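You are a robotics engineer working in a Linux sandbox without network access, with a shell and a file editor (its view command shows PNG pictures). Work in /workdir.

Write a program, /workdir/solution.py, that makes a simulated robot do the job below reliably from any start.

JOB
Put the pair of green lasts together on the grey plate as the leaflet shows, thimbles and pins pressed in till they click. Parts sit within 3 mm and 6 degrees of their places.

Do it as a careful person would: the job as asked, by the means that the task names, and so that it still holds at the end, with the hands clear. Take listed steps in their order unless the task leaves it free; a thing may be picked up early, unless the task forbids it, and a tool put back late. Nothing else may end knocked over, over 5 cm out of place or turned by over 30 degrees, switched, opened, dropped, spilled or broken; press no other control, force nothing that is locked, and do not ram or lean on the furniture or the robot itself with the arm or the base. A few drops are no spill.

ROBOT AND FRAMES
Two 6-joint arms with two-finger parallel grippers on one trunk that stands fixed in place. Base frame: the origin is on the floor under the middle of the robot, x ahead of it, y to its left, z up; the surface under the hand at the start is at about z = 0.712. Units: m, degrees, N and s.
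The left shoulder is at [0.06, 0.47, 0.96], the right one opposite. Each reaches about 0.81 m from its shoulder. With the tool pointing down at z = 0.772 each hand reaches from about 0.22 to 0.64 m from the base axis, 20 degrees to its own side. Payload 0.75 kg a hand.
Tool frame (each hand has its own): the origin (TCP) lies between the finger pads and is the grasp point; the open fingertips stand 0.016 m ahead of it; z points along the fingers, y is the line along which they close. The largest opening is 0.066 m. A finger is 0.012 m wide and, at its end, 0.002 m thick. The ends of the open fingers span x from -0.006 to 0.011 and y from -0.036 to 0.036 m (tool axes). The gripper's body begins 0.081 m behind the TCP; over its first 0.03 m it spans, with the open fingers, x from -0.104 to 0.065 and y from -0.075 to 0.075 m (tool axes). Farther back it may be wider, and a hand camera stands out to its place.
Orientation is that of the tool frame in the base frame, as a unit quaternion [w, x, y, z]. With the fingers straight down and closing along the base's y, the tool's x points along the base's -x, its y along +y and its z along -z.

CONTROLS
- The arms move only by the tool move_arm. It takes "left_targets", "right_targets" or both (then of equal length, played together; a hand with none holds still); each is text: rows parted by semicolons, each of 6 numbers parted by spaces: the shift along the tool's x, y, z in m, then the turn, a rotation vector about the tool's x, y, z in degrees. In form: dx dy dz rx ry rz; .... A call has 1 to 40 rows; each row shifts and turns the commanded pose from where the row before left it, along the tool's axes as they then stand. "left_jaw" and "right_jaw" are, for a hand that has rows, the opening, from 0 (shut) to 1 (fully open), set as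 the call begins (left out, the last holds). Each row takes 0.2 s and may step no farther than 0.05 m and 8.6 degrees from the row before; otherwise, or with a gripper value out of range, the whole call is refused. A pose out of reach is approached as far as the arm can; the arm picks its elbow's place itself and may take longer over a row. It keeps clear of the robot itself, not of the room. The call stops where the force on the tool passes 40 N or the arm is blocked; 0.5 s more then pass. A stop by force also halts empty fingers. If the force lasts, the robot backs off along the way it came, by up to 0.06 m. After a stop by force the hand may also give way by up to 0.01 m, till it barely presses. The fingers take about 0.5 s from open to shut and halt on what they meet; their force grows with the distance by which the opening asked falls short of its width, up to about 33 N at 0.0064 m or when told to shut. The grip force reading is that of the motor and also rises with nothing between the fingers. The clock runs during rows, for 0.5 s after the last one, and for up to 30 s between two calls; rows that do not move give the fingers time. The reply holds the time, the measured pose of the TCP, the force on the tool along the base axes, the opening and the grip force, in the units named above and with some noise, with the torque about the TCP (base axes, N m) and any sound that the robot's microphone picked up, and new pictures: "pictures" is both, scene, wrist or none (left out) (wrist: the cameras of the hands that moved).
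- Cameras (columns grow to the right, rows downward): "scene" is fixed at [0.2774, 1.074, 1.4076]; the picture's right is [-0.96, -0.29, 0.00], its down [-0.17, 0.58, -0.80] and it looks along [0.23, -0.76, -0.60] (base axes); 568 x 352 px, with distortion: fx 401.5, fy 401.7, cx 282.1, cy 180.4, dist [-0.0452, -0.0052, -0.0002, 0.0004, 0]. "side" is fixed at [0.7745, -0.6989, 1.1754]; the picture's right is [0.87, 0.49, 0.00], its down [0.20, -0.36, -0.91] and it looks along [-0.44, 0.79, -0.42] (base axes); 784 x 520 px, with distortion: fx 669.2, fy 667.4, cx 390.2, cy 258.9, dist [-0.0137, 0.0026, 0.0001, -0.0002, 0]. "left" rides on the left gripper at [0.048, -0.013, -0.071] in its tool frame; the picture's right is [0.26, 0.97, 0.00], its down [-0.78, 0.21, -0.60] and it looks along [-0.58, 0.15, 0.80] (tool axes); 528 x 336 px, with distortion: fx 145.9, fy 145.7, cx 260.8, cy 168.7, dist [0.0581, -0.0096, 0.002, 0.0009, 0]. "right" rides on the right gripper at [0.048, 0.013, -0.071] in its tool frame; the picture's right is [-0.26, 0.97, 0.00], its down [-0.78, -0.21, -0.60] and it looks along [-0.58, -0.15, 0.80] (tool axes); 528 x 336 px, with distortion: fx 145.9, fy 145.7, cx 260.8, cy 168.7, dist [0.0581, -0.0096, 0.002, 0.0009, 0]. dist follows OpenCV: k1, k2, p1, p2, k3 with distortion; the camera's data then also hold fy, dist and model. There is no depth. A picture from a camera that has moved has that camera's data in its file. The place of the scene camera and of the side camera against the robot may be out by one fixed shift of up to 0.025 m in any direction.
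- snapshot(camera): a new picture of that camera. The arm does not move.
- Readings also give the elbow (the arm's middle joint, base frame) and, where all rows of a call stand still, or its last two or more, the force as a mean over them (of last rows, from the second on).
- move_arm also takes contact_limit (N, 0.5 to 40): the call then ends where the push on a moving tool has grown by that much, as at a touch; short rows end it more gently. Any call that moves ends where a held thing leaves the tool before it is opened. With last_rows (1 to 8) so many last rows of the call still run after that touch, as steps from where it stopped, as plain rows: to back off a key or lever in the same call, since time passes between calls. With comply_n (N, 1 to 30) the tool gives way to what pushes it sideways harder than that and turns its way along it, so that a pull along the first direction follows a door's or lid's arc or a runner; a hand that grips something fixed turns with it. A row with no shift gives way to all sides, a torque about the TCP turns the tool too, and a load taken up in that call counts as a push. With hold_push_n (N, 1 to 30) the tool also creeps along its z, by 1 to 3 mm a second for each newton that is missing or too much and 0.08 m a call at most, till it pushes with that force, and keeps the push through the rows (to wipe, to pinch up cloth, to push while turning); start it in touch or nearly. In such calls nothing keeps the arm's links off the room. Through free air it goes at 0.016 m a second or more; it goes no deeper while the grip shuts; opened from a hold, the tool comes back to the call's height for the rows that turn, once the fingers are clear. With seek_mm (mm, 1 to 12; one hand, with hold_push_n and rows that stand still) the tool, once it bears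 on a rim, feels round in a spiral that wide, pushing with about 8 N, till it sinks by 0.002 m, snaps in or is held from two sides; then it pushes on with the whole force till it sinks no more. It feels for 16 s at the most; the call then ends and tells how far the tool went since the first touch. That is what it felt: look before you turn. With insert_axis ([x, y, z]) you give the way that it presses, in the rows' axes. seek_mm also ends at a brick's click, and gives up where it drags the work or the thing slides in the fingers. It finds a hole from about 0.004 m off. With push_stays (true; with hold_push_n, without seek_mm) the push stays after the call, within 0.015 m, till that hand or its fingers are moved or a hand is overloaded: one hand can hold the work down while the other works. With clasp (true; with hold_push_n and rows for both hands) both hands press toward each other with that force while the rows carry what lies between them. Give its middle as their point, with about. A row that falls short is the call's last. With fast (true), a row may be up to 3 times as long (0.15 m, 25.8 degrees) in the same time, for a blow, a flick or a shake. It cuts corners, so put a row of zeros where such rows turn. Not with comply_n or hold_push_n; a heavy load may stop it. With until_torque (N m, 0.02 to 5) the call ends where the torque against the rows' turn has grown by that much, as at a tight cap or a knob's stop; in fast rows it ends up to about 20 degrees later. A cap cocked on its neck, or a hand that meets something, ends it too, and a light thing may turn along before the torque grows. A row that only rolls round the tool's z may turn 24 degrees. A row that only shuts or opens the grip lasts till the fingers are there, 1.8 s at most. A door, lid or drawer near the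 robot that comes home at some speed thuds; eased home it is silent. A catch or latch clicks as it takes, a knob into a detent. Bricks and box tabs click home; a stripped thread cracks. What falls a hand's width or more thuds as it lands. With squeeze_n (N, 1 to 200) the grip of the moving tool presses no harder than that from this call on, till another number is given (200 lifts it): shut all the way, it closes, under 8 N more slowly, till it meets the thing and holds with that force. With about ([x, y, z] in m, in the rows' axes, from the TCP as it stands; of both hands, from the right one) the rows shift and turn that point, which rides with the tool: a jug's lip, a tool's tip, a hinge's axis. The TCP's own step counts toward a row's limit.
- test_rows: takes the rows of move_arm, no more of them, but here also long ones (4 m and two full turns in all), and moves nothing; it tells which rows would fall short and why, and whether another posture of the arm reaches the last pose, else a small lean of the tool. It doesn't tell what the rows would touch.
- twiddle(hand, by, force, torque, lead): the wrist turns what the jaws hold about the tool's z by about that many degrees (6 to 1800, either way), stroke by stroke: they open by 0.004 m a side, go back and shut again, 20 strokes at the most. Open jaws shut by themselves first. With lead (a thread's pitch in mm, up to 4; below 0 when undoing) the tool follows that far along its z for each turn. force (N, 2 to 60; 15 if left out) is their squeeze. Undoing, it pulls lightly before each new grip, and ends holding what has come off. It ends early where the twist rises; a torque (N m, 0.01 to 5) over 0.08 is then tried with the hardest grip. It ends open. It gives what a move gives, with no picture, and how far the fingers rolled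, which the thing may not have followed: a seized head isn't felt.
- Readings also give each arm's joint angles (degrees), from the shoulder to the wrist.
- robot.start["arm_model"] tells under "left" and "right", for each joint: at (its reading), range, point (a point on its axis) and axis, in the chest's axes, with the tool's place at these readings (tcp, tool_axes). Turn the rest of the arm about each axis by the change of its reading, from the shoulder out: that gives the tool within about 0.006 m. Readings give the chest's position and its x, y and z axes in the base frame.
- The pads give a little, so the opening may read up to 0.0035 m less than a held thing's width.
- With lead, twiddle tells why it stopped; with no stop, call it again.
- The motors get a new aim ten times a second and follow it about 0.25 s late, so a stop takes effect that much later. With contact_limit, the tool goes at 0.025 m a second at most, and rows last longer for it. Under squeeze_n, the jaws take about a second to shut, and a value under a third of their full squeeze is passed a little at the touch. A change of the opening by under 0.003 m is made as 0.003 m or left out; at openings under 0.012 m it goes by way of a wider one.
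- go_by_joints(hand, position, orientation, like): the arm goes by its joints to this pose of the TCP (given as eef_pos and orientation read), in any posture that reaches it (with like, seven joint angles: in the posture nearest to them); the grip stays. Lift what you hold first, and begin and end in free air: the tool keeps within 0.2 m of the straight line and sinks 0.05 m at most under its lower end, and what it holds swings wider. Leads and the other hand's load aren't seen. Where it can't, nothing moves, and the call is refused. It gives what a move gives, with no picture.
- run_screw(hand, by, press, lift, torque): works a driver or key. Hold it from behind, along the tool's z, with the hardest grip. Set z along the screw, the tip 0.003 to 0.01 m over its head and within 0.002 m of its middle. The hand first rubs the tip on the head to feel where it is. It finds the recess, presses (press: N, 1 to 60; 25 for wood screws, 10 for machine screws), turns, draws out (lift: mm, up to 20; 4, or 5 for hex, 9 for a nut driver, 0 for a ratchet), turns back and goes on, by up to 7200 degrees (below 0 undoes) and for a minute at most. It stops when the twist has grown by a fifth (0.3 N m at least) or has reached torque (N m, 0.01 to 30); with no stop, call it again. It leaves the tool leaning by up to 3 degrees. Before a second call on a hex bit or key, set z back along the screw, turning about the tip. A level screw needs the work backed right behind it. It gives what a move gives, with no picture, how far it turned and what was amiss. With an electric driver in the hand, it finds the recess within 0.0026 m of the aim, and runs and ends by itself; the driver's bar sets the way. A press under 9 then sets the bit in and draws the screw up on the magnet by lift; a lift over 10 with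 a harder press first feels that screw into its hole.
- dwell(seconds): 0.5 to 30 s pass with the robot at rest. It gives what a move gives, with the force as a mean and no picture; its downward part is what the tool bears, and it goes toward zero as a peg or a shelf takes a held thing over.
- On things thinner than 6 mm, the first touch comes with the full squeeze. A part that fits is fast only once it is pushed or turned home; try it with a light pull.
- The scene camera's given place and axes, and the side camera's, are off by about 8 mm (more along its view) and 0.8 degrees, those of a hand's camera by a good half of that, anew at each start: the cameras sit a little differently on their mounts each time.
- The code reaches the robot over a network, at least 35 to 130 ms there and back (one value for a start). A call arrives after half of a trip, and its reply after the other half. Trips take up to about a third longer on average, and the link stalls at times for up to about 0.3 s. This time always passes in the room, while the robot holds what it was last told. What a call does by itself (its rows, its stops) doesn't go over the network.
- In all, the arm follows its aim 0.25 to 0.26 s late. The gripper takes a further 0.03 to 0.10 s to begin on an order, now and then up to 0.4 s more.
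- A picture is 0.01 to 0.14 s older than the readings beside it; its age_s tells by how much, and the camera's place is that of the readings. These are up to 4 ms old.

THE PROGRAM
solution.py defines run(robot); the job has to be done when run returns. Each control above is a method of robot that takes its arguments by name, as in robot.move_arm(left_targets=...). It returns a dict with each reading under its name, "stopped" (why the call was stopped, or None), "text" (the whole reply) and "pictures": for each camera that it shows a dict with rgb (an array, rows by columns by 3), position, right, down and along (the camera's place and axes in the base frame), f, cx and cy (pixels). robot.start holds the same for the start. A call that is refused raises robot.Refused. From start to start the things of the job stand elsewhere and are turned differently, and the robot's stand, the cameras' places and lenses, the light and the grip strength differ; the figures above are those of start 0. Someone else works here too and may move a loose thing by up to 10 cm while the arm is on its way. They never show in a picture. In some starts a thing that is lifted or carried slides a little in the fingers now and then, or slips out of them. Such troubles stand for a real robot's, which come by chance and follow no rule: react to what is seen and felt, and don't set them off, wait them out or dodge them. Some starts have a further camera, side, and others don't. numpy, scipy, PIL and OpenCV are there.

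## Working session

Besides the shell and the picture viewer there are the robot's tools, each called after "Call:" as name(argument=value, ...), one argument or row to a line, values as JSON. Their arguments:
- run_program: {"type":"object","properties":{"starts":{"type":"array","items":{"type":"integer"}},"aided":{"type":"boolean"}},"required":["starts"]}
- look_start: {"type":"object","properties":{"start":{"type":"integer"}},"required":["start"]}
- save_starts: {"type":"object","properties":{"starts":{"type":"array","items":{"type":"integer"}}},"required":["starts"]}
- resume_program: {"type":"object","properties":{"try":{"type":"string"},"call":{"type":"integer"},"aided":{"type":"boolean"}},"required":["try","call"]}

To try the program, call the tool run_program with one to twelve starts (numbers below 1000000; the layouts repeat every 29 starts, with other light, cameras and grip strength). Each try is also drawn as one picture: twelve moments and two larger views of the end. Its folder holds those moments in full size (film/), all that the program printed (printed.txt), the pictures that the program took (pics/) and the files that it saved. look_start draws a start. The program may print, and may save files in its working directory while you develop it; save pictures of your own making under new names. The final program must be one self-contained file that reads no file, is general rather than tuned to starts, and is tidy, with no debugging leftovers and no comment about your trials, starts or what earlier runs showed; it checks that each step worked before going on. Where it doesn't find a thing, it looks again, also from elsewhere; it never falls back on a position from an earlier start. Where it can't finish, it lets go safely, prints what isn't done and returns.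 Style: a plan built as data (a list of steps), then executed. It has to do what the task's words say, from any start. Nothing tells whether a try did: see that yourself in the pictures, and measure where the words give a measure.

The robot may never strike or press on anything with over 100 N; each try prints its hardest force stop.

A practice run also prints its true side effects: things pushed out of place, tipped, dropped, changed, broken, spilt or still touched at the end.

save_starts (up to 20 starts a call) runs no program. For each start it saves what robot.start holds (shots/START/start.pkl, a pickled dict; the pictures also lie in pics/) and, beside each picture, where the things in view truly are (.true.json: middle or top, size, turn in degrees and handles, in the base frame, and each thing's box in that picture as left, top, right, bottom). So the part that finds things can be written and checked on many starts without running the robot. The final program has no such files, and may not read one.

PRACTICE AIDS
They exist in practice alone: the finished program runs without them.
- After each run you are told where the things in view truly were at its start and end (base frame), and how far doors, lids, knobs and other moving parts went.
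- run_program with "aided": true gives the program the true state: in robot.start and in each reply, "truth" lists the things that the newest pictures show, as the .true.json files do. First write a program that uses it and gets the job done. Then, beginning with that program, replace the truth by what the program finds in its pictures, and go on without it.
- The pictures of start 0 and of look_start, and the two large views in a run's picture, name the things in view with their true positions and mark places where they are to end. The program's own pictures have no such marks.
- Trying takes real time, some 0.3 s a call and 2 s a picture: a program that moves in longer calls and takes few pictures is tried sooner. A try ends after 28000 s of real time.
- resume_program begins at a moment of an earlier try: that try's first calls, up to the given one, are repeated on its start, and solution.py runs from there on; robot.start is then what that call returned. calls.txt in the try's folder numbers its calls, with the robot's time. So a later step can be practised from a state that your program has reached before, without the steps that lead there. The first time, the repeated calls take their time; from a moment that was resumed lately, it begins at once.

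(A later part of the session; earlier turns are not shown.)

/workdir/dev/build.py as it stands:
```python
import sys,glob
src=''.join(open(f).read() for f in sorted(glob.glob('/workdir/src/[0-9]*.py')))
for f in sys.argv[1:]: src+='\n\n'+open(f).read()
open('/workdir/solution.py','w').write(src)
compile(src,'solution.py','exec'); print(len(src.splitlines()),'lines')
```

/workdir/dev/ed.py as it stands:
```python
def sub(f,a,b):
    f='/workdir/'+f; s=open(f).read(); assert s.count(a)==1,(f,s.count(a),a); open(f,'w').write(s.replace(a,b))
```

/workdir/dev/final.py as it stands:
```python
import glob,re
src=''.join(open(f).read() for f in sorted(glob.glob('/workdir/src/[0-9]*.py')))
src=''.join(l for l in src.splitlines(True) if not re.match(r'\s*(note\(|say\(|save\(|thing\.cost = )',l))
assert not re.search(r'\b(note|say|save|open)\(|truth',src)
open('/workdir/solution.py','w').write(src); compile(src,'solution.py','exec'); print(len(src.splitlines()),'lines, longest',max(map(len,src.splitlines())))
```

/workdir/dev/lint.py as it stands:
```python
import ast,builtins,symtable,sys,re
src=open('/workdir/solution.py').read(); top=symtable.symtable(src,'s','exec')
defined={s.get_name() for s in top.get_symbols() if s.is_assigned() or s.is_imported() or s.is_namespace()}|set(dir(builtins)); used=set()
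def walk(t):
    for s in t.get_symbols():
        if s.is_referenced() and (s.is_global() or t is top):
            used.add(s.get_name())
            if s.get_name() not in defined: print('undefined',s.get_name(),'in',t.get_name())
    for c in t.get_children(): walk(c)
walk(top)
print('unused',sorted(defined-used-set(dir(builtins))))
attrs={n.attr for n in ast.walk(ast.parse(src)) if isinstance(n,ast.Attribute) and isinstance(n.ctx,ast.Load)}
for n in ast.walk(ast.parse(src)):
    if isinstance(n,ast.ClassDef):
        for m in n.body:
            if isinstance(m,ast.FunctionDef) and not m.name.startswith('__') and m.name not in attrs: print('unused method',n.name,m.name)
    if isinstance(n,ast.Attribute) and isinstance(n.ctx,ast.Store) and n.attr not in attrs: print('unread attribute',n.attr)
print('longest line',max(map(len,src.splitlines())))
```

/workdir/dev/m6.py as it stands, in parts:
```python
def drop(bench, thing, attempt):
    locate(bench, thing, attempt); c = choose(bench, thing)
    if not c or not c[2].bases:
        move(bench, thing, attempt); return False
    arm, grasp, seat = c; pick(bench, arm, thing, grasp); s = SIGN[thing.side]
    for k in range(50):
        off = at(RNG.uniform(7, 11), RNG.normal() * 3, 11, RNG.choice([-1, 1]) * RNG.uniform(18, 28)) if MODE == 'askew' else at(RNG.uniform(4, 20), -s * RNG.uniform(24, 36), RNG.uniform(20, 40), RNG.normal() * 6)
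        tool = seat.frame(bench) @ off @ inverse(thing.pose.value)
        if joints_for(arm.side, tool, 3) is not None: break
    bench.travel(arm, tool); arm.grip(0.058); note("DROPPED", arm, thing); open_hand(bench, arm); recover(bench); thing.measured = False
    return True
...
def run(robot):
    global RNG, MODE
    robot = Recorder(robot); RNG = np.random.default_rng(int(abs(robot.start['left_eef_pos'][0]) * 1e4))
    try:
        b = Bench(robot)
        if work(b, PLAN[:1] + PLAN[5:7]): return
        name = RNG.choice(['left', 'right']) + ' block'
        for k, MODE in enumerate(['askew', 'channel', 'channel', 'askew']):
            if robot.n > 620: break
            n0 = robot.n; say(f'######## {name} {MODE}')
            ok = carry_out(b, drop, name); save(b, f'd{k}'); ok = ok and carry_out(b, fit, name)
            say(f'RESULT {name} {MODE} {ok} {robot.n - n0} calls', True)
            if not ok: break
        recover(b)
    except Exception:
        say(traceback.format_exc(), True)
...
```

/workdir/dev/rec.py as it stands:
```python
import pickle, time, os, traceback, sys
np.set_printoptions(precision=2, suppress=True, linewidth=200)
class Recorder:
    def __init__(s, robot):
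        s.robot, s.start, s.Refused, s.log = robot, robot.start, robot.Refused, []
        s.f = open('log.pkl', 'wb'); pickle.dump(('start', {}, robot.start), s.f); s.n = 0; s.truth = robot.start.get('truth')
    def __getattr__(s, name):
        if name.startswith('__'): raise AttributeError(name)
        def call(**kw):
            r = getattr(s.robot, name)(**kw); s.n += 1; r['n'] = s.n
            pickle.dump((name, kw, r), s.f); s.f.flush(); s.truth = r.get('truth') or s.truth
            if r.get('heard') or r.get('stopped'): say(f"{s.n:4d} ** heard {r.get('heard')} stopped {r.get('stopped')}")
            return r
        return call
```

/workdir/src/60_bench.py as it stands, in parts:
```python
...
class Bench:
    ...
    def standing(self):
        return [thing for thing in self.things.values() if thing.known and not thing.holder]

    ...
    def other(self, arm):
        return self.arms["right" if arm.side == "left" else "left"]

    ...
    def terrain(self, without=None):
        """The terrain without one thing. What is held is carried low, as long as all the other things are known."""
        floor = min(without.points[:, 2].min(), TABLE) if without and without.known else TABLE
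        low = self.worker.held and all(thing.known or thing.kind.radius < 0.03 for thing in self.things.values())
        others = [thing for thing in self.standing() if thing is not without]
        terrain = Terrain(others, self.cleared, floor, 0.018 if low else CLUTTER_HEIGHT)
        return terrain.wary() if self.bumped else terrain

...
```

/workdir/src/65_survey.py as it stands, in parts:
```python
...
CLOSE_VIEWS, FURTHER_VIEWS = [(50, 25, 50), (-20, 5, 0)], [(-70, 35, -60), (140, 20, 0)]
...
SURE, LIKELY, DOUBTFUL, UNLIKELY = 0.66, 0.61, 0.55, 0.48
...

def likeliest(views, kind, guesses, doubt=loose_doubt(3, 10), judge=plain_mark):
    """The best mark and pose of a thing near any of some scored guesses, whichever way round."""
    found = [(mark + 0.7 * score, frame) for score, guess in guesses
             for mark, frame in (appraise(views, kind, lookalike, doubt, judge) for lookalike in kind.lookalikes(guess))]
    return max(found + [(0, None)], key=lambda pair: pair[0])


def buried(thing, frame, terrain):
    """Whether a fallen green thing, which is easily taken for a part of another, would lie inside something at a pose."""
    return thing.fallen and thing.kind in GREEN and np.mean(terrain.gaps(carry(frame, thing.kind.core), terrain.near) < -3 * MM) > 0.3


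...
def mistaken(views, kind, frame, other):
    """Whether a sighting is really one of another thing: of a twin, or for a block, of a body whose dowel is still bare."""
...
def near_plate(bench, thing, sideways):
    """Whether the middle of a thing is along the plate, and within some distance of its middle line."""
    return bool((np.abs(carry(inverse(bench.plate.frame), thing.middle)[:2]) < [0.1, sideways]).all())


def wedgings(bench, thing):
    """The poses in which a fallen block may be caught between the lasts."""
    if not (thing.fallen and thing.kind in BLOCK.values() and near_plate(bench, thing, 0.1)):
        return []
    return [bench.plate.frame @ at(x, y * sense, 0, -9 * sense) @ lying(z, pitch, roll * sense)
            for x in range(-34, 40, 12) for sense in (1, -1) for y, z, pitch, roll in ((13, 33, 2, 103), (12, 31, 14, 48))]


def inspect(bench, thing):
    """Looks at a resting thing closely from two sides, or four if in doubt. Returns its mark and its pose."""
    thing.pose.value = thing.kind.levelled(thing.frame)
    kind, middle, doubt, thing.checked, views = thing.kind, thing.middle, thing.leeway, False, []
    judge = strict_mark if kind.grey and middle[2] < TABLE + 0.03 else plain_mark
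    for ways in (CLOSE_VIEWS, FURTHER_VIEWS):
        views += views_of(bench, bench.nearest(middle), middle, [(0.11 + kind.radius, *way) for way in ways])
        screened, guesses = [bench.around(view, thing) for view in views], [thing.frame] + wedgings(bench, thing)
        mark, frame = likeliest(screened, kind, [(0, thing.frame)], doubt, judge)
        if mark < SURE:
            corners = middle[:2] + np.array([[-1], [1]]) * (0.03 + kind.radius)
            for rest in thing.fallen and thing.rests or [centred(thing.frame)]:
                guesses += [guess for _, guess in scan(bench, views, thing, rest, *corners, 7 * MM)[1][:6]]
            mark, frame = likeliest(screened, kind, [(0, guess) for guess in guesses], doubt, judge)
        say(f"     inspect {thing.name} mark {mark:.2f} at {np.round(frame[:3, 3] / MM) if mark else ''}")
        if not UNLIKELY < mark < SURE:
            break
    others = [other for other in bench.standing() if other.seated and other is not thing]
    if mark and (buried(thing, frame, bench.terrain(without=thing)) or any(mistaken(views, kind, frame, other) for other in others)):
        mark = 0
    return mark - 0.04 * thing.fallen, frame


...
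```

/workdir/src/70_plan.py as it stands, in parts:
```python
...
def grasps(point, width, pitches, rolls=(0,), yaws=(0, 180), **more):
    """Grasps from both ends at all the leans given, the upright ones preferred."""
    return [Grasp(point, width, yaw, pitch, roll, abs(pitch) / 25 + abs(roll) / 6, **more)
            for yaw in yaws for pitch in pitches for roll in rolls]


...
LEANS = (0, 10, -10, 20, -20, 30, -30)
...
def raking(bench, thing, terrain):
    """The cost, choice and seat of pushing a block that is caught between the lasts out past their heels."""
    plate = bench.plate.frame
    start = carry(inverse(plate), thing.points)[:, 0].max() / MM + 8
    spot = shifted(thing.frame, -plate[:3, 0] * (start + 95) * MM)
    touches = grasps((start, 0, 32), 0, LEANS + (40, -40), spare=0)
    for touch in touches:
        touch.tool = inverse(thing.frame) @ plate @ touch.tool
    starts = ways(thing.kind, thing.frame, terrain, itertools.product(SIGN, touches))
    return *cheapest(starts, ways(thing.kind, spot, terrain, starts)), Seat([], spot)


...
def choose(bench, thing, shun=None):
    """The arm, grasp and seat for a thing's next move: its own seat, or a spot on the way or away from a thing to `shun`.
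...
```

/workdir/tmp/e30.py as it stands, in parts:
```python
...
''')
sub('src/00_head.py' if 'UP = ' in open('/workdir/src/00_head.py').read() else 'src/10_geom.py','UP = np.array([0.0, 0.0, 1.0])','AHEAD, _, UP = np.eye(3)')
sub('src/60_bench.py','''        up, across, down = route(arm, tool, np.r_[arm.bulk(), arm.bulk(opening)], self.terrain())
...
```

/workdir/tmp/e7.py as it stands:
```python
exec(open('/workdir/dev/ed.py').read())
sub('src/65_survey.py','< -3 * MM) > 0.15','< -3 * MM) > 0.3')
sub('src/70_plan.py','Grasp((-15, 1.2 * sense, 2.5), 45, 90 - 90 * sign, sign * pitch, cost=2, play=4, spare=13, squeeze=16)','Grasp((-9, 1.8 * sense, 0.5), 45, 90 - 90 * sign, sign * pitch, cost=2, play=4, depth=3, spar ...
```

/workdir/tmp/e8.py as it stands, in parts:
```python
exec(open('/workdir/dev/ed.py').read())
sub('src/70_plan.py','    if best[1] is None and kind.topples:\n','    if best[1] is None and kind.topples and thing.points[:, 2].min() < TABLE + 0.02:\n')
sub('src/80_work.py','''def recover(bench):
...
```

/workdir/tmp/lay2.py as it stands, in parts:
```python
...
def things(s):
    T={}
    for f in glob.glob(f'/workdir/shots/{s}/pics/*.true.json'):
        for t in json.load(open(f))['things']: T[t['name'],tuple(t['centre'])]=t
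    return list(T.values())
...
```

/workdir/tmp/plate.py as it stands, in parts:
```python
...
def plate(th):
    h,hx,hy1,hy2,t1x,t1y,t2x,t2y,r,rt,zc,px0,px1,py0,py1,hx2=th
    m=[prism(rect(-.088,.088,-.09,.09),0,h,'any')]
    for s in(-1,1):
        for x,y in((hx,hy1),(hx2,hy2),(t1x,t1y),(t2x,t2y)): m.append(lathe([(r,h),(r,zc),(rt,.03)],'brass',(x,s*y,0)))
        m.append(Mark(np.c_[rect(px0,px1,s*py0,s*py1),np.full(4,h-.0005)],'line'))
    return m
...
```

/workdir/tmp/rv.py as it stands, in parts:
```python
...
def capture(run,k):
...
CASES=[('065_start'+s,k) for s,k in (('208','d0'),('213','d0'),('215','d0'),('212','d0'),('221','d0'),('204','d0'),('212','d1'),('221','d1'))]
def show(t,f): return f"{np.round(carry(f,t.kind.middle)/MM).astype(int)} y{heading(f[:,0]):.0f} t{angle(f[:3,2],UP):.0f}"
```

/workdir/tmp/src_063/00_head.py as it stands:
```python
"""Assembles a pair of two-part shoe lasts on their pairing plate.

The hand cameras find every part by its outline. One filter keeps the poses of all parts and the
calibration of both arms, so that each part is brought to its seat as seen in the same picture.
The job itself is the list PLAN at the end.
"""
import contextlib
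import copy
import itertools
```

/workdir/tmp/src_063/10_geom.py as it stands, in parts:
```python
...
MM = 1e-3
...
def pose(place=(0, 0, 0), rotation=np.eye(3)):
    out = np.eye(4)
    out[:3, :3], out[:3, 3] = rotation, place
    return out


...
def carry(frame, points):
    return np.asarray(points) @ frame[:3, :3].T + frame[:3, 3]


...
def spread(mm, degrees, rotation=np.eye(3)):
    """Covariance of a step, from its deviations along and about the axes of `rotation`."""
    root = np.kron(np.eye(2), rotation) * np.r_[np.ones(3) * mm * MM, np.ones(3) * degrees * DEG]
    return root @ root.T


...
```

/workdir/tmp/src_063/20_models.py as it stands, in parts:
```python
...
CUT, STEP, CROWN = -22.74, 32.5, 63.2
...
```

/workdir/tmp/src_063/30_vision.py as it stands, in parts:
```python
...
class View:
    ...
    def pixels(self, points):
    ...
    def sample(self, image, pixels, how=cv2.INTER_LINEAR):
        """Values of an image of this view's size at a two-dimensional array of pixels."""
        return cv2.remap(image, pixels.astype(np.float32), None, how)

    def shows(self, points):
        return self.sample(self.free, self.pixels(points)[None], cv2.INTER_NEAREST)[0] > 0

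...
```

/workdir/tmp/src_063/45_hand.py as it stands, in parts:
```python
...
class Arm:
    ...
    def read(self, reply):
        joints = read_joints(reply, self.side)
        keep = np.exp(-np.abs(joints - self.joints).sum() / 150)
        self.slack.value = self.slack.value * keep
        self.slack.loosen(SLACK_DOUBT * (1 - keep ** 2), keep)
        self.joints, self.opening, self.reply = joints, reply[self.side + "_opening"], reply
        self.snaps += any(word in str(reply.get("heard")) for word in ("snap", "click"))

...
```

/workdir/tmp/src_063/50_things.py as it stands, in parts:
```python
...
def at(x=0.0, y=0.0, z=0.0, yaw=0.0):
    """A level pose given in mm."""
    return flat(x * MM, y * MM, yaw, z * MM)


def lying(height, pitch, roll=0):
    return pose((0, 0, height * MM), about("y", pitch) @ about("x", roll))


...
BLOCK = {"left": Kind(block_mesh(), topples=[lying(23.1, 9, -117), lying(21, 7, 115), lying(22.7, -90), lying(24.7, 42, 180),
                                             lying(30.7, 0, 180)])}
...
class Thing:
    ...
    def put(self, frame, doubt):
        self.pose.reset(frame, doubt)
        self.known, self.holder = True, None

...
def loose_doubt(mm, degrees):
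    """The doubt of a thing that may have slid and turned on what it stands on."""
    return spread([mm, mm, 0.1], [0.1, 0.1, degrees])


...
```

View /workdir/tmp/g.png

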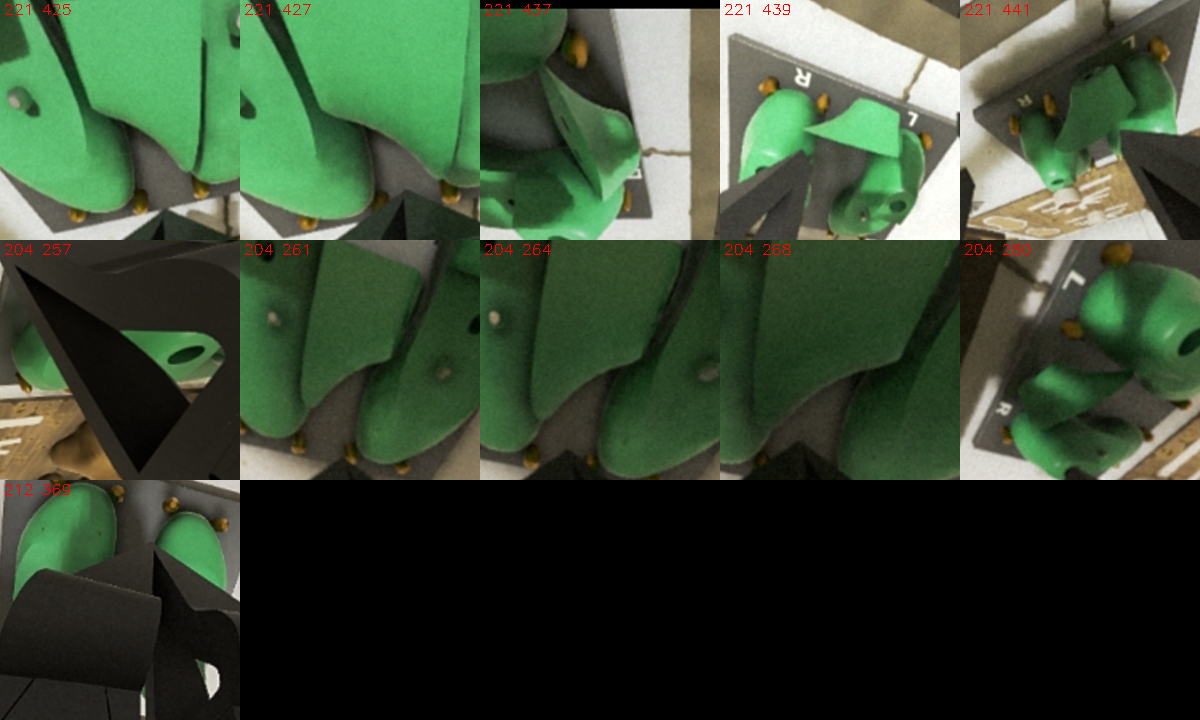

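```bash
cd /workdir && cat > tmp/e1.py <<'EOF'
exec(open('/workdir/dev/ed.py').read())
import re
s=open('src/65_survey.py').read()
a=s.index('def wedgings('); b=s.index('def inspect(bench')
s=s[:a]+'''def perches(bench, thing):
    """The poses in which a block that has fallen over the plate may be caught on its body, or between the lasts."""
    if not (thing.fallen and thing.kind in BLOCK.values() and near_plate(bench, thing, 0.1)):
        return []
    body, centring = bench.things[thing.side + " body"], pose(-thing.kind.middle)
    wedged = [(x, *rest) for x in range(-25, 45, 16) for rest in ((33, 9, 103), (40, 5, 60))] + [(-60, 40, 50, 110), (-70, 44, 95, 118)]
    return ([body.frame @ at(11, y, STEP + 3, yaw) for y in (-15, 0, 15) for yaw in range(-40, 41, 20)]
            + [bench.plate.frame @ at(x, 0, z, -yaw * sense) @ lying(0, 3, roll * sense) @ centring
               for x, z, yaw, roll in wedged for sense in (1, -1)])


def greenness(view, points):
    """The share of some points that look green, or are out of view."""
    red, green, blue = view.sample(view.rgb, view.pixels(points)[None])[0].T
    return np.mean((green > 1.1 * np.maximum(red, blue)) | ~view.shows(points))


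def credible(bench, views, thing, terrain, frame):
    """Whether a sighting is one of the thing itself, and not of what is fitted already or of a gap in that."""
    hollow = perches(bench, thing) and any(greenness(view, carry(frame, thing.kind.core)) < 0.8 for view in views)
    others = [other for other in bench.standing() if other.seated and other is not thing]
    return not (hollow or buried(thing, frame, terrain) or any(mistaken(views, thing.kind, frame, other) for other in others))


'''+s[b:]
open('src/65_survey.py','w').write(s)
sub('src/65_survey.py','''def likeliest(views, kind, guesses, doubt=loose_doubt(3, 10), judge=plain_mark):''','''def likeliest(views, kind, guesses, doubt=loose_doubt(3, 10), judge=plain_mark, admits=lambda frame: True):''')
sub('src/65_survey.py','''    return max(found + [(0, None)], key=lambda pair: pair[0])

''','''    found.sort(key=lambda pair: -pair[0])
    return next(((mark, frame) for mark, frame in found if mark > 0 and admits(frame)), (0, None))

''')
sub('src/65_survey.py','''    for ways in (CLOSE_VIEWS, FURTHER_VIEWS):
''','''    admits = functools.partial(credible, bench, views, thing, bench.terrain(without=thing))
    for ways in (CLOSE_VIEWS, FURTHER_VIEWS):
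''')
sub('src/65_survey.py','''[thing.frame] + wedgings(bench, thing)
        mark, frame = likeliest(screened, kind, [(0, thing.frame)], doubt, judge)
        if mark < SURE:''','''[thing.frame] + perches(bench, thing)
        mark, frame = likeliest(screened, kind, [(0, thing.frame)], doubt, judge, admits)
        if mark < SURE or len(guesses) > 1:''')
sub('src/65_survey.py','''[(0, guess) for guess in guesses], doubt, judge)''','''[(0, guess) for guess in guesses], doubt, judge, admits)''')
sub('src/65_survey.py','''    others = [other for other in bench.standing() if other.seated and other is not thing]
    if mark and (buried(thing, frame, bench.terrain(without=thing)) or any(mistaken(views, kind, frame, other) for other in others)):
        mark = 0
''','')
sub('src/70_plan.py','grasps((start, 0, 32), 0, LEANS + (40, -40), spare=0)','grasps((start, 0, 32), 0, LEANS + (40, -40), yaws=[0], spare=0)')
sub('src/00_head.py','import itertools\n','import functools\nimport itertools\n')
EOF
python3 tmp/e1.py; grep -n "^import\|^from" src/00_head.py | tr '\n' ' '; sed -n '/^def inspect(/,/^def inspections/p' src/65_survey.py; cat > tmp/t.py <<'EOF'
exec(open('/workdir/tmp/rv.py').read())
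vo=views_of
for run,k in CASES[int(sys.argv[1])::2]:
    views_of=vo; b,t,views,T=capture(run,k); Q=[views,[]]; views_of=lambda *a:Q.pop(0); t0=time.time()
    m,f=inspect(b,t); t.put(f,spread(1,1)); dt=time.time()-t0; c=choose(b,t)
    print(run,k,np.round(np.array(T['centre'])/MM),T['yaw'],T['tilt'],f'{m:.2f}',show(t,f),f'{dt:.0f}s',c and (round(c[1].width/MM),round(t.cost,1),c[2].bases),flush=True)
EOF
(timeout 500 python3 tmp/t.py 0 > tmp/wa0.txt 2>&1 &) ; timeout 500 python3 tmp/t.py 1 > tmp/wa1.txt 2>&1; while pgrep -f "tmp/t.py" >/dev/null; do sleep 2; done; cat tmp/wa0.txt tmp/wa1.txt | tr -s ' '
```

```text
7:import contextlib 8:import copy 9:import functools 10:import itertools def inspect(bench, thing):
    """Looks at a resting thing closely from two sides, or four if in doubt. Returns its mark and its pose."""
    thing.pose.value = thing.kind.levelled(thing.frame)
    kind, middle, doubt, thing.checked, views = thing.kind, thing.middle, thing.leeway, False, []
    judge = strict_mark if kind.grey and middle[2] < TABLE + 0.03 else plain_mark
    admits = functools.partial(credible, bench, views, thing, bench.terrain(without=thing))
    for ways in (CLOSE_VIEWS, FURTHER_VIEWS):
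        views += views_of(bench, bench.nearest(middle), middle, [(0.11 + kind.radius, *way) for way in ways])
        screened, guesses = [bench.around(view, thing) for view in views], [thing.frame] + perches(bench, thing)
        mark, frame = likeliest(screened, kind, [(0, thing.frame)], doubt, judge, admits)
        if mark < SURE or len(guesses) > 1:
            corners = middle[:2] + np.array([[-1], [1]]) * (0.03 + kind.radius)
            for rest in thing.fallen and thing.rests or [centred(thing.frame)]:
                guesses += [guess for _, guess in scan(bench, views, thing, rest, *corners, 7 * MM)[1][:6]]
            mark, frame = likeliest(screened, kind, [(0, guess) for guess in guesses], doubt, judge, admits)
        say(f"     inspect {thing.name} mark {mark:.2f} at {np.round(frame[:3, 3] / MM) if mark else ''}")
        if not UNLIKELY < mark < SURE:
            break
    return mark - 0.04 * thing.fallen, frame


def inspections(bench, thing):
Traceback (most recent call last):
 File "/workdir/tmp/t.py", line 5, in <module>
 m,f=inspect(b,t); t.put(f,spread(1,1)); dt=time.time()-t0; c=choose(b,t)
 ~~~~~~~^^^^^
 File "/workdir/src/65_survey.py", line 240, in inspect
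 admits = functools.partial(credible, bench, views, thing, bench.terrain(without=thing))
 ^^^^^^^^^
NameError: name 'functools' is not defined. Did you forget to import 'functools'?
Traceback (most recent call last):
 File "/workdir/tmp/t.py", line 5, in <module>
 m,f=inspect(b,t); t.put(f,spread(1,1)); dt=time.time()-t0; c=choose(b,t)
 ~~~~~~~^^^^^
 File "/workdir/src/65_survey.py", line 240, in inspect
 admits = functools.partial(credible, bench, views, thing, bench.terrain(without=thing))
 ^^^^^^^^^
NameError: name 'functools' is not defined. Did you forget to import 'functools'?
```

```bash
cd /workdir && cat > tmp/e1.py <<'EOF'
exec(open('/workdir/dev/ed.py').read())
sub('src/65_survey.py','''    admits = functools.partial(credible, bench, views, thing, bench.terrain(without=thing))
    for ways''','''    for ways''')
sub('src/65_survey.py','''[thing.frame] + perches(bench, thing)
''','''[thing.frame] + perches(bench, thing)
        admits = functools.partial(credible, bench, views, thing, bench.terrain(without=thing))
''')
EOF
python3 tmp/e1.py; sed -n 1,18p src/00_head.py | cut -c1-140; grep -n "import" src/10_geom.py dev/lib.py dev/build.py dev/final.py | head; sed -i '1i import functools' dev/lib.py
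(timeout 500 python3 tmp/t.py 0 > tmp/wa0.txt 2>&1 &) ; timeout 500 python3 tmp/t.py 1 > tmp/wa1.txt 2>&1; while pgrep -f "tmp/t.py" >/dev/null; do sleep 2; done; cat tmp/wa0.txt tmp/wa1.txt | tr -s ' '
```

```text
"""Assembles a pair of two-part shoe lasts on their pairing plate.

The hand cameras find every part by its outline. One filter keeps the poses of all parts and the
calibration of both arms, so that each part is brought to its seat as seen in the same picture.
The job itself is the list PLAN at the end.
"""
import contextlib
import copy
import functools
import itertools

src/10_geom.py:1:import cv2
src/10_geom.py:2:import numpy as np
src/10_geom.py:3:from scipy.spatial import KDTree
dev/lib.py:1:import glob,sys,pickle,os,json,time,copy,itertools
dev/lib.py:4:import data as D, base as B
dev/lib.py:5:from data import sheet, plot
dev/build.py:1:import sys,glob
dev/final.py:1:import glob,re
065_start208 d0 [ 425. -138. 774.] 18.0 14 0.72 [ 425 -139 774] y18 t14 51s (45, np.float64(5.2), [])
065_start215 d0 [428. 145. 770.] 40.0 12 0.69 [424 143 772] y40 t12 66s (45, np.float64(0.3), ['left body'])
065_start221 d0 [477. -52. 771.] -26.0 0 0.76 [471 -54 774] y-26 t1 39s (45, np.float64(1.7), ['left body'])
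065_start212 d1 [460. 22. 745.] 7.0 99 0.75 [462 20 746] y7 t100 54s (0, np.float64(2.6), [])
065_start213 d0 [422. 17. 776.] -19.0 14 0.72 [420 19 775] y-16 t13 60s (45, np.float64(6.2), [])
065_start212 d0 [471. -31. 776.] 19.0 14 0.72 [472 -32 779] y24 t15 50s (45, np.float64(7.3), [])
065_start204 d0 [368. 19. 752.] -1.0 67 0.73 [361 22 753] y-0 t61 47s (0, np.float64(0.6), [])
065_start221 d1 [476. -83. 751.] -8.0 72 0.68 [470 -86 750] y-8 t74 62s (0, np.float64(0.9), [])
```

```bash
cd /workdir && python3 - <<'EOF'
s=open('dev/m6.py').read()
s=s.replace("-s * RNG.uniform(24, 36)","(-s * RNG.uniform(24, 36) if MODE == 'channel' else s * RNG.uniform(21, 24.5))")
s=s.replace("enumerate(['askew', 'channel', 'channel', 'askew'])","enumerate([*RNG.permutation(['askew', 'outside'])[:1], 'channel', 'outside'])").replace("robot.n > 620","robot.n > 540").replace("8, 2","9, 2")
open('dev/m6.py','w').write(s)
EOF
python3 dev/build.py dev/rec.py dev/note.py dev/m6.py && python3 -c "import ast;ast.parse(open('solution.py').read())"; grep -c "import functools" solution.py; rm -rf tmp/src_066; cp -r src tmp/src_066
```

```text
2496 lines
1
```

Call:
run_program(
  starts=[208,212,213,215,221],
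  aided=true,
)

```text
start 208: the program ran to its end; ended at 1635 s after 661 calls; force stops 0; side effects: none; picture: runs/066_start208/film.png
truly, at the start (base frame, m): heel plate middle [0.291, 0.067, 0.718], turned 39.0 degrees; left last body middle [0.421, 0.077, 0.744], turned 4.0 degrees; left instep block middle [0.443, 0.159, 0.727], turned 4.0 degrees; heel plate middle [0.461, -0.327, 0.718], turned -94.0 degrees; right last body middle [0.404, -0.231, 0.744], turned 0.0 degrees; right instep block middle [0.288, -0.303, 0.727], turned -91.0 degrees; pair tie middle [0.377, 0.226, 0.734], turned 6.0 degrees; steel thimble middle [0.395, -0.524, 0.719], turned -152.0 degrees; brass pin middle [0.389, -0.41, 0.745], turned -85.0 degrees; steel thimble middle [0.383, -0.313, 0.719], turned 172.0 degrees; brass pin middle [0.433, -0.406, 0.745], turned -85.0 degrees; pin rack middle [0.411, -0.408, 0.723], turned -85.0 degrees; tie rest middle [0.377, 0.226, 0.723], turned 6.0 degrees; heel strap middle [0.306, 0.304, 0.765], turned to 0.0 degrees (shut 0.0, open 150.0); pairing plate middle [0.404, -0.08, 0.727], turned -90.0 degrees; right shoe last middle [0.357, 0.303, 0.748], turned -2.0 degrees
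truly, at the end (base frame, m): heel plate middle [0.291, 0.067, 0.718], turned 39.0 degrees; left last body middle [0.403, -0.039, 0.756], turned -1.0 degrees; left instep block middle [0.443, 0.159, 0.727], turned 4.0 degrees; heel plate middle [0.461, -0.327, 0.718], turned -94.0 degrees; right last body middle [0.404, -0.123, 0.756], turned -2.0 degrees; right instep block middle [0.414, -0.125, 0.771], turned -2.0 degrees; pair tie middle [0.377, 0.226, 0.734], turned 6.0 degrees; steel thimble middle [0.395, -0.524, 0.719], turned -152.0 degrees; brass pin middle [0.389, -0.41, 0.745], turned -85.0 degrees; steel thimble middle [0.383, -0.313, 0.719], turned 172.0 degrees; brass pin middle [0.433, -0.406, 0.745], turned -85.0 degrees; heel strap middle [0.306, 0.385, 0.765], turned to 0.0 degrees (shut 0.0, open 150.0); heel strap middle [0.306, 0.304, 0.765], turned to 0.0 degrees (shut 0.0, open 150.0); heel strap middle [0.299, 0.491, 0.765], turned to 0.0 degrees (shut 0.0, open 150.0); left shoe last middle [0.357, 0.384, 0.748], turned 0.0 degrees; right shoe last middle [0.357, 0.303, 0.748], turned -2.0 degrees
truly, parts that move: heel strap turns from 0 (shut) to 150 (open) degrees: 0 at the start, 0 to 0 on the way, 0 at the end; heel strap turns from 0 (shut) to 150 (open) degrees: 0 at the start, 0 to 0 on the way, 0 at the end; heel strap turns from 0 (shut) to 150 (open) degrees: 0 at the start, 0 to 0 on the way, 0 at the end; heel strap turns from 0 (shut) to 150 (open) degrees: 0 at the start, 0 to 0 on the way, 0 at the end; heel strap turns from 0 (shut) to 150 (open) degrees: 0 at the start, 0 to 0 on the way, 0 at the end
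To fit the right body: the right body is not where it was
RESULT right block askew True 112 calls
RESULT right block channel True 176 calls
RESULT right block outside True 175 calls

start 212: the program ran to its end; ended at 956 s after 377 calls; force stops 0; side effects: none; picture: runs/066_start212/film.png
truly, at the start (base frame, m): heel plate middle [0.523, 0.237, 0.718], turned 35.0 degrees; left last body middle [0.438, 0.162, 0.744], turned 2.0 degrees; left instep block middle [0.378, 0.25, 0.727], turned 1.0 degrees; heel plate middle [0.54, -0.189, 0.718], turned -20.0 degrees; right last body middle [0.415, -0.127, 0.744], turned 0.0 degrees; right instep block middle [0.555, -0.376, 0.727], turned 97.0 degrees; pair tie middle [0.468, 0.314, 0.734], turned 5.0 degrees; steel thimble middle [0.39, -0.193, 0.719], turned 172.0 degrees; brass pin middle [0.411, -0.29, 0.745], turned -88.0 degrees; steel thimble middle [0.455, -0.412, 0.719], turned -173.0 degrees; brass pin middle [0.455, -0.289, 0.745], turned -88.0 degrees; pin rack middle [0.433, -0.289, 0.723], turned -88.0 degrees; tie rest middle [0.468, 0.314, 0.723], turned 5.0 degrees; pairing plate middle [0.454, 0.02, 0.727], turned -90.0 degrees; heel strap middle [0.356, 0.404, 0.765], turned to 0.0 degrees (shut 0.0, open 150.0); right shoe last middle [0.407, 0.403, 0.748], turned -2.0 degrees
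truly, at the end (base frame, m): heel plate middle [0.523, 0.237, 0.718], turned 35.0 degrees; left last body middle [0.455, 0.062, 0.756], turned 0.0 degrees; left instep block middle [0.378, 0.25, 0.727], turned 1.0 degrees; heel plate middle [0.54, -0.189, 0.718], turned -20.0 degrees; right last body middle [0.453, -0.024, 0.756], turned -1.0 degrees; right instep block middle [0.472, 0.02, 0.746], turned 6.0 degrees; pair tie middle [0.468, 0.314, 0.734], turned 5.0 degrees; steel thimble middle [0.39, -0.193, 0.719], turned 172.0 degrees; brass pin middle [0.411, -0.29, 0.745], turned -88.0 degrees; steel thimble middle [0.455, -0.412, 0.719], turned -173.0 degrees; brass pin middle [0.455, -0.289, 0.745], turned -88.0 degrees; heel strap middle [0.356, 0.404, 0.765], turned to 0.0 degrees (shut 0.0, open 150.0); heel strap middle [0.356, 0.485, 0.765], turned to 0.0 degrees (shut 0.0, open 150.0); right shoe last middle [0.407, 0.403, 0.748], turned -2.0 degrees; right lasted sandal middle [0.407, 0.401, 0.747], turned -2.0 degrees; left shoe last middle [0.407, 0.484, 0.748], turned 0.0 degrees
truly, parts that move: heel strap turns from 0 (shut) to 150 (open) degrees: 0 at the start, 0 to 0 on the way, 0 at the end; heel strap turns from 0 (shut) to 150 (open) degrees: 0 at the start, 0 to 0 on the way, 0 at the end; heel strap turns from 0 (shut) to 150 (open) degrees: 0 at the start, 0 to 0 on the way, 0 at the end; heel strap turns from 0 (shut) to 150 (open) degrees: 0 at the start, 0 to 0 on the way, 0 at the end
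RESULT right block outside True 129 calls
To fit the right block: there is no way to move the right block
To fit the right block: there is no way to move the right block
RESULT right block channel False 48 calls

start 213: the program ran to its end; ended at 2334 s after 644 calls; force stops 0; side effects: none; picture: runs/066_start213/film.png
truly, at the start (base frame, m): heel plate middle [0.446, 0.21, 0.718], turned -65.0 degrees; left last body middle [0.436, 0.125, 0.744], turned 11.0 degrees; left instep block middle [0.345, 0.233, 0.727], turned 11.0 degrees; heel plate middle [0.311, -0.164, 0.718], turned -70.0 degrees; right last body middle [0.433, -0.226, 0.744], turned 19.0 degrees; right instep block middle [0.337, -0.403, 0.727], turned 48.0 degrees; pair tie middle [0.47, 0.269, 0.734], turned 0.0 degrees; steel thimble middle [0.307, -0.25, 0.719], turned 118.0 degrees; brass pin middle [0.382, -0.325, 0.745], turned -90.0 degrees; steel thimble middle [0.408, -0.405, 0.719], turned -141.0 degrees; brass pin middle [0.426, -0.325, 0.745], turned -90.0 degrees; tie rest middle [0.47, 0.269, 0.723], turned 0.0 degrees; heel strap middle [0.306, 0.354, 0.765], turned to 0.0 degrees (shut 0.0, open 150.0); right shoe last middle [0.357, 0.353, 0.748], turned -2.0 degrees; pairing plate middle [0.404, -0.03, 0.727], turned -90.0 degrees; right lasted sandal middle [0.357, 0.351, 0.747], turned -2.0 degrees
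truly, at the end (base frame, m): heel plate middle [0.446, 0.21, 0.718], turned -65.0 degrees; left last body middle [0.405, 0.014, 0.756], turned -1.0 degrees; left instep block middle [0.328, -0.049, 0.755], turned -48.0 degrees; heel plate middle [0.311, -0.164, 0.718], turned -70.0 degrees; right last body middle [0.403, -0.074, 0.756], turned -1.0 degrees; right instep block middle [0.337, -0.403, 0.727], turned 48.0 degrees; pair tie middle [0.47, 0.269, 0.734], turned 0.0 degrees; steel thimble middle [0.307, -0.25, 0.719], turned 118.0 degrees; brass pin middle [0.382, -0.325, 0.745], turned -90.0 degrees; steel thimble middle [0.408, -0.405, 0.719], turned -141.0 degrees; brass pin middle [0.426, -0.325, 0.745], turned -90.0 degrees; heel strap middle [0.306, 0.354, 0.765], turned to 0.0 degrees (shut 0.0, open 150.0); heel strap middle [0.306, 0.435, 0.765], turned to 0.0 degrees (shut 0.0, open 150.0); right shoe last middle [0.357, 0.353, 0.748], turned -2.0 degrees; left shoe last middle [0.357, 0.434, 0.748], turned 0.0 degrees; right lasted sandal middle [0.357, 0.351, 0.747], turned -2.0 degrees
truly, parts that move: heel strap turns from 0 (shut) to 150 (open) degrees: 0 at the start, 0 to 0 on the way, 0 at the end; heel strap turns from 0 (shut) to 150 (open) degrees: 0 at the start, 0 to 0 on the way, 0 at the end; heel strap turns from 0 (shut) to 150 (open) degrees: 0 at the start, 0 to 0 on the way, 0 at the end
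RESULT left block askew True 140 calls
To fit the left block: the left block is not in sight
To fit the left block: the left block is not in sight
RESULT left block channel False 299 calls

start 215: the program ran to its end; ended at 1403 s after 574 calls; force stops 0; side effects: none; picture: runs/066_start215/film.png
truly, at the start (base frame, m): heel plate middle [0.451, 0.31, 0.718], turned 93.0 degrees; left last body middle [0.414, 0.22, 0.744], turned -12.0 degrees; left instep block middle [0.287, 0.326, 0.727], turned -108.0 degrees; heel plate middle [0.504, -0.194, 0.718], turned 10.0 degrees; right last body middle [0.402, -0.074, 0.744], turned -3.0 degrees; right instep block middle [0.421, -0.174, 0.727], turned 14.0 degrees; pair tie middle [0.448, 0.368, 0.734], turned 4.0 degrees; steel thimble middle [0.39, -0.334, 0.719], turned -92.0 degrees; brass pin middle [0.347, -0.242, 0.745], turned -89.0 degrees; steel thimble middle [0.319, -0.332, 0.719], turned 119.0 degrees; brass pin middle [0.391, -0.241, 0.745], turned -89.0 degrees; pin rack middle [0.369, -0.242, 0.723], turned -89.0 degrees; tie rest middle [0.448, 0.368, 0.723], turned 4.0 degrees; pairing plate middle [0.404, 0.07, 0.727], turned -90.0 degrees; heel strap middle [0.306, 0.454, 0.765], turned to 0.0 degrees (shut 0.0, open 150.0); right shoe last middle [0.357, 0.453, 0.748], turned -2.0 degrees
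truly, at the end (base frame, m): heel plate middle [0.451, 0.31, 0.718], turned 93.0 degrees; left last body middle [0.405, 0.113, 0.756], turned 0.0 degrees; left instep block middle [0.414, 0.114, 0.771], turned 0.0 degrees; heel plate middle [0.504, -0.194, 0.718], turned 10.0 degrees; right last body middle [0.402, 0.026, 0.756], turned -1.0 degrees; right instep block middle [0.421, -0.174, 0.727], turned 14.0 degrees; pair tie middle [0.448, 0.368, 0.734], turned 4.0 degrees; steel thimble middle [0.39, -0.334, 0.719], turned -92.0 degrees; brass pin middle [0.347, -0.242, 0.745], turned -89.0 degrees; steel thimble middle [0.319, -0.332, 0.719], turned 119.0 degrees; brass pin middle [0.391, -0.241, 0.745], turned -89.0 degrees; heel strap middle [0.306, 0.454, 0.765], turned to 0.0 degrees (shut 0.0, open 150.0); right shoe last middle [0.357, 0.453, 0.748], turned -2.0 degrees; heel strap middle [0.306, 0.535, 0.765], turned to 0.0 degrees (shut 0.0, open 150.0); right lasted sandal middle [0.357, 0.451, 0.747], turned -2.0 degrees; pin rack middle [0.369, -0.242, 0.723], turned -89.0 degrees
truly, parts that move: heel strap turns from 0 (shut) to 150 (open) degrees: 0 at the start, 0 to 0 on the way, 0 at the end; heel strap turns from 0 (shut) to 150 (open) degrees: 0 at the start, 0 to 0 on the way, 0 at the end; heel strap turns from 0 (shut) to 150 (open) degrees: 0 at the start, 0 to 0 on the way, 0 at the end
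RESULT left block outside True 228 calls
RESULT left block channel True 163 calls

start 221: the program ran to its end; ended at 1958 s after 785 calls; force stops 0; side effects: none; picture: runs/066_start221/film.png
truly, at the start (base frame, m): heel plate middle [0.51, 0.161, 0.718], turned 27.0 degrees; left last body middle [0.465, 0.08, 0.744], turned -1.0 degrees; left instep block middle [0.423, 0.161, 0.727], turned 5.0 degrees; heel plate middle [0.546, -0.319, 0.718], turned 34.0 degrees; right last body middle [0.475, -0.225, 0.744], turned 2.0 degrees; right instep block middle [0.424, -0.31, 0.727], turned 22.0 degrees; pair tie middle [0.488, 0.224, 0.734], turned 4.0 degrees; steel thimble middle [0.34, -0.358, 0.719], turned -91.0 degrees; brass pin middle [0.432, -0.375, 0.745], turned -90.0 degrees; steel thimble middle [0.573, -0.449, 0.719], turned 180.0 degrees; brass pin middle [0.476, -0.375, 0.745], turned -90.0 degrees; pairing plate middle [0.454, -0.08, 0.727], turned -90.0 degrees; pin rack middle [0.454, -0.375, 0.723], turned -90.0 degrees; heel strap middle [0.356, 0.304, 0.765], turned to 0.0 degrees (shut 0.0, open 150.0); right shoe last middle [0.407, 0.303, 0.748], turned -2.0 degrees; tie rest middle [0.488, 0.224, 0.723], turned 4.0 degrees
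truly, at the end (base frame, m): heel plate middle [0.51, 0.161, 0.718], turned 27.0 degrees; left last body middle [0.453, -0.038, 0.756], turned 0.0 degrees; left instep block middle [0.462, -0.037, 0.771], turned 0.0 degrees; heel plate middle [0.546, -0.319, 0.718], turned 34.0 degrees; right last body middle [0.453, -0.123, 0.756], turned -1.0 degrees; right instep block middle [0.424, -0.31, 0.727], turned 22.0 degrees; pair tie middle [0.488, 0.224, 0.734], turned 4.0 degrees; steel thimble middle [0.34, -0.358, 0.719], turned -91.0 degrees; brass pin middle [0.432, -0.375, 0.745], turned -90.0 degrees; steel thimble middle [0.573, -0.449, 0.719], turned 180.0 degrees; brass pin middle [0.476, -0.375, 0.745], turned -90.0 degrees; heel strap middle [0.356, 0.385, 0.765], turned to 0.0 degrees (shut 0.0, open 150.0); heel strap middle [0.356, 0.304, 0.765], turned to 0.0 degrees (shut 0.0, open 150.0); heel strap middle [0.349, 0.49, 0.765], turned to 0.0 degrees (shut 0.0, open 150.0); left shoe last middle [0.407, 0.384, 0.748], turned 0.0 degrees; right shoe last middle [0.407, 0.303, 0.748], turned -2.0 degrees
truly, parts that move: heel strap turns from 0 (shut) to 150 (open) degrees: 0 at the start, 0 to 0 on the way, 0 at the end; heel strap turns from 0 (shut) to 150 (open) degrees: 0 at the start, 0 to 0 on the way, 0 at the end; heel strap turns from 0 (shut) to 150 (open) degrees: 0 at the start, 0 to 0 on the way, 0 at the end; heel strap turns from 0 (shut) to 150 (open) degrees: 0 at the start, 0 to 0 on the way, 0 at the end
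RESULT left block outside True 145 calls
RESULT left block channel True 148 calls
RESULT left block outside True 270 calls
```

```bash
cd /workdir && python3 dev/final.py && python3 dev/lint.py; grep -n "say(\|note(\|save(" solution.py | head; wc -l solution.py; cp solution.py tmp/final_067.py; diff tmp/final_063.py solution.py
```

```text
2380 lines, longest 137
unused ['_', 'block_hooks', 'opening', 'run', 'top', 'waist_grasps']
longest line 137
2380 solution.py
8a9
> import functools
1421c1422
< def likeliest(views, kind, guesses, doubt=loose_doubt(3, 10), judge=plain_mark):
---
> def likeliest(views, kind, guesses, doubt=loose_doubt(3, 10), judge=plain_mark, admits=lambda frame: True):
1425c1426,1427
<     return max(found + [(0, None)], key=lambda pair: pair[0])
---
>     found.sort(key=lambda pair: -pair[0])
>     return next(((mark, frame) for mark, frame in found if mark > 0 and admits(frame)), (0, None))
1534a1537,1565
> def near_plate(bench, thing, sideways):
>     """Whether the middle of a thing is along the plate, and within some distance of its middle line."""
>     return bool((np.abs(carry(inverse(bench.plate.frame), thing.middle)[:2]) < [0.1, sideways]).all())
> 
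> 
> def perches(bench, thing):
>     """The poses in which a block that has fallen over the plate may be caught on its body, or between the lasts."""
>     if not (thing.fallen and thing.kind in BLOCK.values() and near_plate(bench, thing, 0.1)):
>         return []
>     body, centring = bench.things[thing.side + " body"], pose(-thing.kind.middle)
>     wedged = [(x, *rest) for x in range(-25, 45, 16) for rest in ((33, 9, 103), (40, 5, 60))] + [(-60, 40, 50, 110), (-70, 44, 95, 118)]
>     return ([body.frame @ at(11, y, STEP + 3, yaw) for y in (-15, 0, 15) for yaw in range(-40, 41, 20)]
>             + [bench.plate.frame @ at(x, 0, z, -yaw * sense) @ lying(0, 3, roll * sense) @ centring
>                for x, z, yaw, roll in wedged for sense in (1, -1)])
> 
> 
> def greenness(view, points):
>     """The share of some points that look green, or are out of view."""
>     red, green, blue = view.sample(view.rgb, view.pixels(points)[None])[0].T
>     return np.mean((green > 1.1 * np.maximum(red, blue)) | ~view.shows(points))
> 
> 
> def credible(bench, views, thing, terrain, frame):
>     """Whether a sighting is one of the thing itself, and not of what is fitted already or of a gap in that."""
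>     hollow = perches(bench, thing) and any(greenness(view, carry(frame, thing.kind.core)) < 0.8 for view in views)
>     others = [other for other in bench.standing() if other.seated and other is not thing]
>     return not (hollow or buried(thing, frame, terrain) or any(mistaken(views, thing.kind, frame, other) for other in others))
> 
> 
1542,1544c1573,1576
<         screened, guesses = [bench.around(view, thing) for view in views], [thing.frame]
<         mark, frame = likeliest(screened, kind, [(0, thing.frame)], doubt, judge)
<         if mark < SURE:
---
>         screened, guesses = [bench.around(view, thing) for view in views], [thing.frame] + perches(bench, thing)
>         admits = functools.partial(credible, bench, views, thing, bench.terrain(without=thing))
>         mark, frame = likeliest(screened, kind, [(0, thing.frame)], doubt, judge, admits)
>         if mark < SURE or len(guesses) > 1:
1548c1580
<             mark, frame = likeliest(screened, kind, [(0, guess) for guess in guesses], doubt, judge)
---
>             mark, frame = likeliest(screened, kind, [(0, guess) for guess in guesses], doubt, judge, admits)
1551,1553d1582
<     others = [other for other in bench.standing() if other.seated and other is not thing]
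<     if mark and (buried(thing, frame, bench.terrain(without=thing)) or any(mistaken(views, kind, frame, other) for other in others)):
<         mark = 0
1686a1716,1722
> def forward_grasps(sense):
>     """Grasps of a block that has come to rest askew on its body, with a rear corner too near the heel for the fingers."""
>     return [Grasp([x, 1.7 * sense, z] - corner(yaw, pitch), 45, yaw, pitch, cost=8 + x / 5 + z / 3 + abs(pitch) / 20,
>                   play=4, spare=10, low=True, squeeze=13)
>             for x, z, yaw, pitch in itertools.product((-9, -2), (0.8, 3.5), (0, 180), range(-40, 41, 10))]
> 
> 
1745c1781,1782
<     GRASPS[BLOCK[hand]] = (block_grasps(sense) + rightings(BLOCK[hand], 47, cross_grasps(sense, CROWN - STEP, range(0, 360, 18), [90]))
---
>     GRASPS[BLOCK[hand]] = (block_grasps(sense) + forward_grasps(sense)
>                            + rightings(BLOCK[hand], 47, cross_grasps(sense, CROWN - STEP, range(0, 360, 18), [90]))
1829a1867,1878
> def raking(bench, thing, terrain):
>     """The cost, choice and seat of pushing a block that is caught between the lasts out past their heels."""
>     plate = bench.plate.frame
>     start = carry(inverse(plate), thing.points)[:, 0].max() / MM + 8
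>     spot = shifted(thing.frame, -plate[:3, 0] * (start + 95) * MM)
>     touches = grasps((start, 0, 32), 0, LEANS + (40, -40), yaws=[0], spare=0)
>     for touch in touches:
>         touch.tool = inverse(thing.frame) @ plate @ touch.tool
>     starts = ways(thing.kind, thing.frame, terrain, itertools.product(SIGN, touches))
>     return *cheapest(starts, ways(thing.kind, spot, terrain, starts)), Seat([], spot)
> 
> 
1863a1913,1914
>     if best[1] is None and kind in BLOCK.values() and near_plate(bench, thing, 0.02):
>         best = raking(bench, thing, terrain)
```

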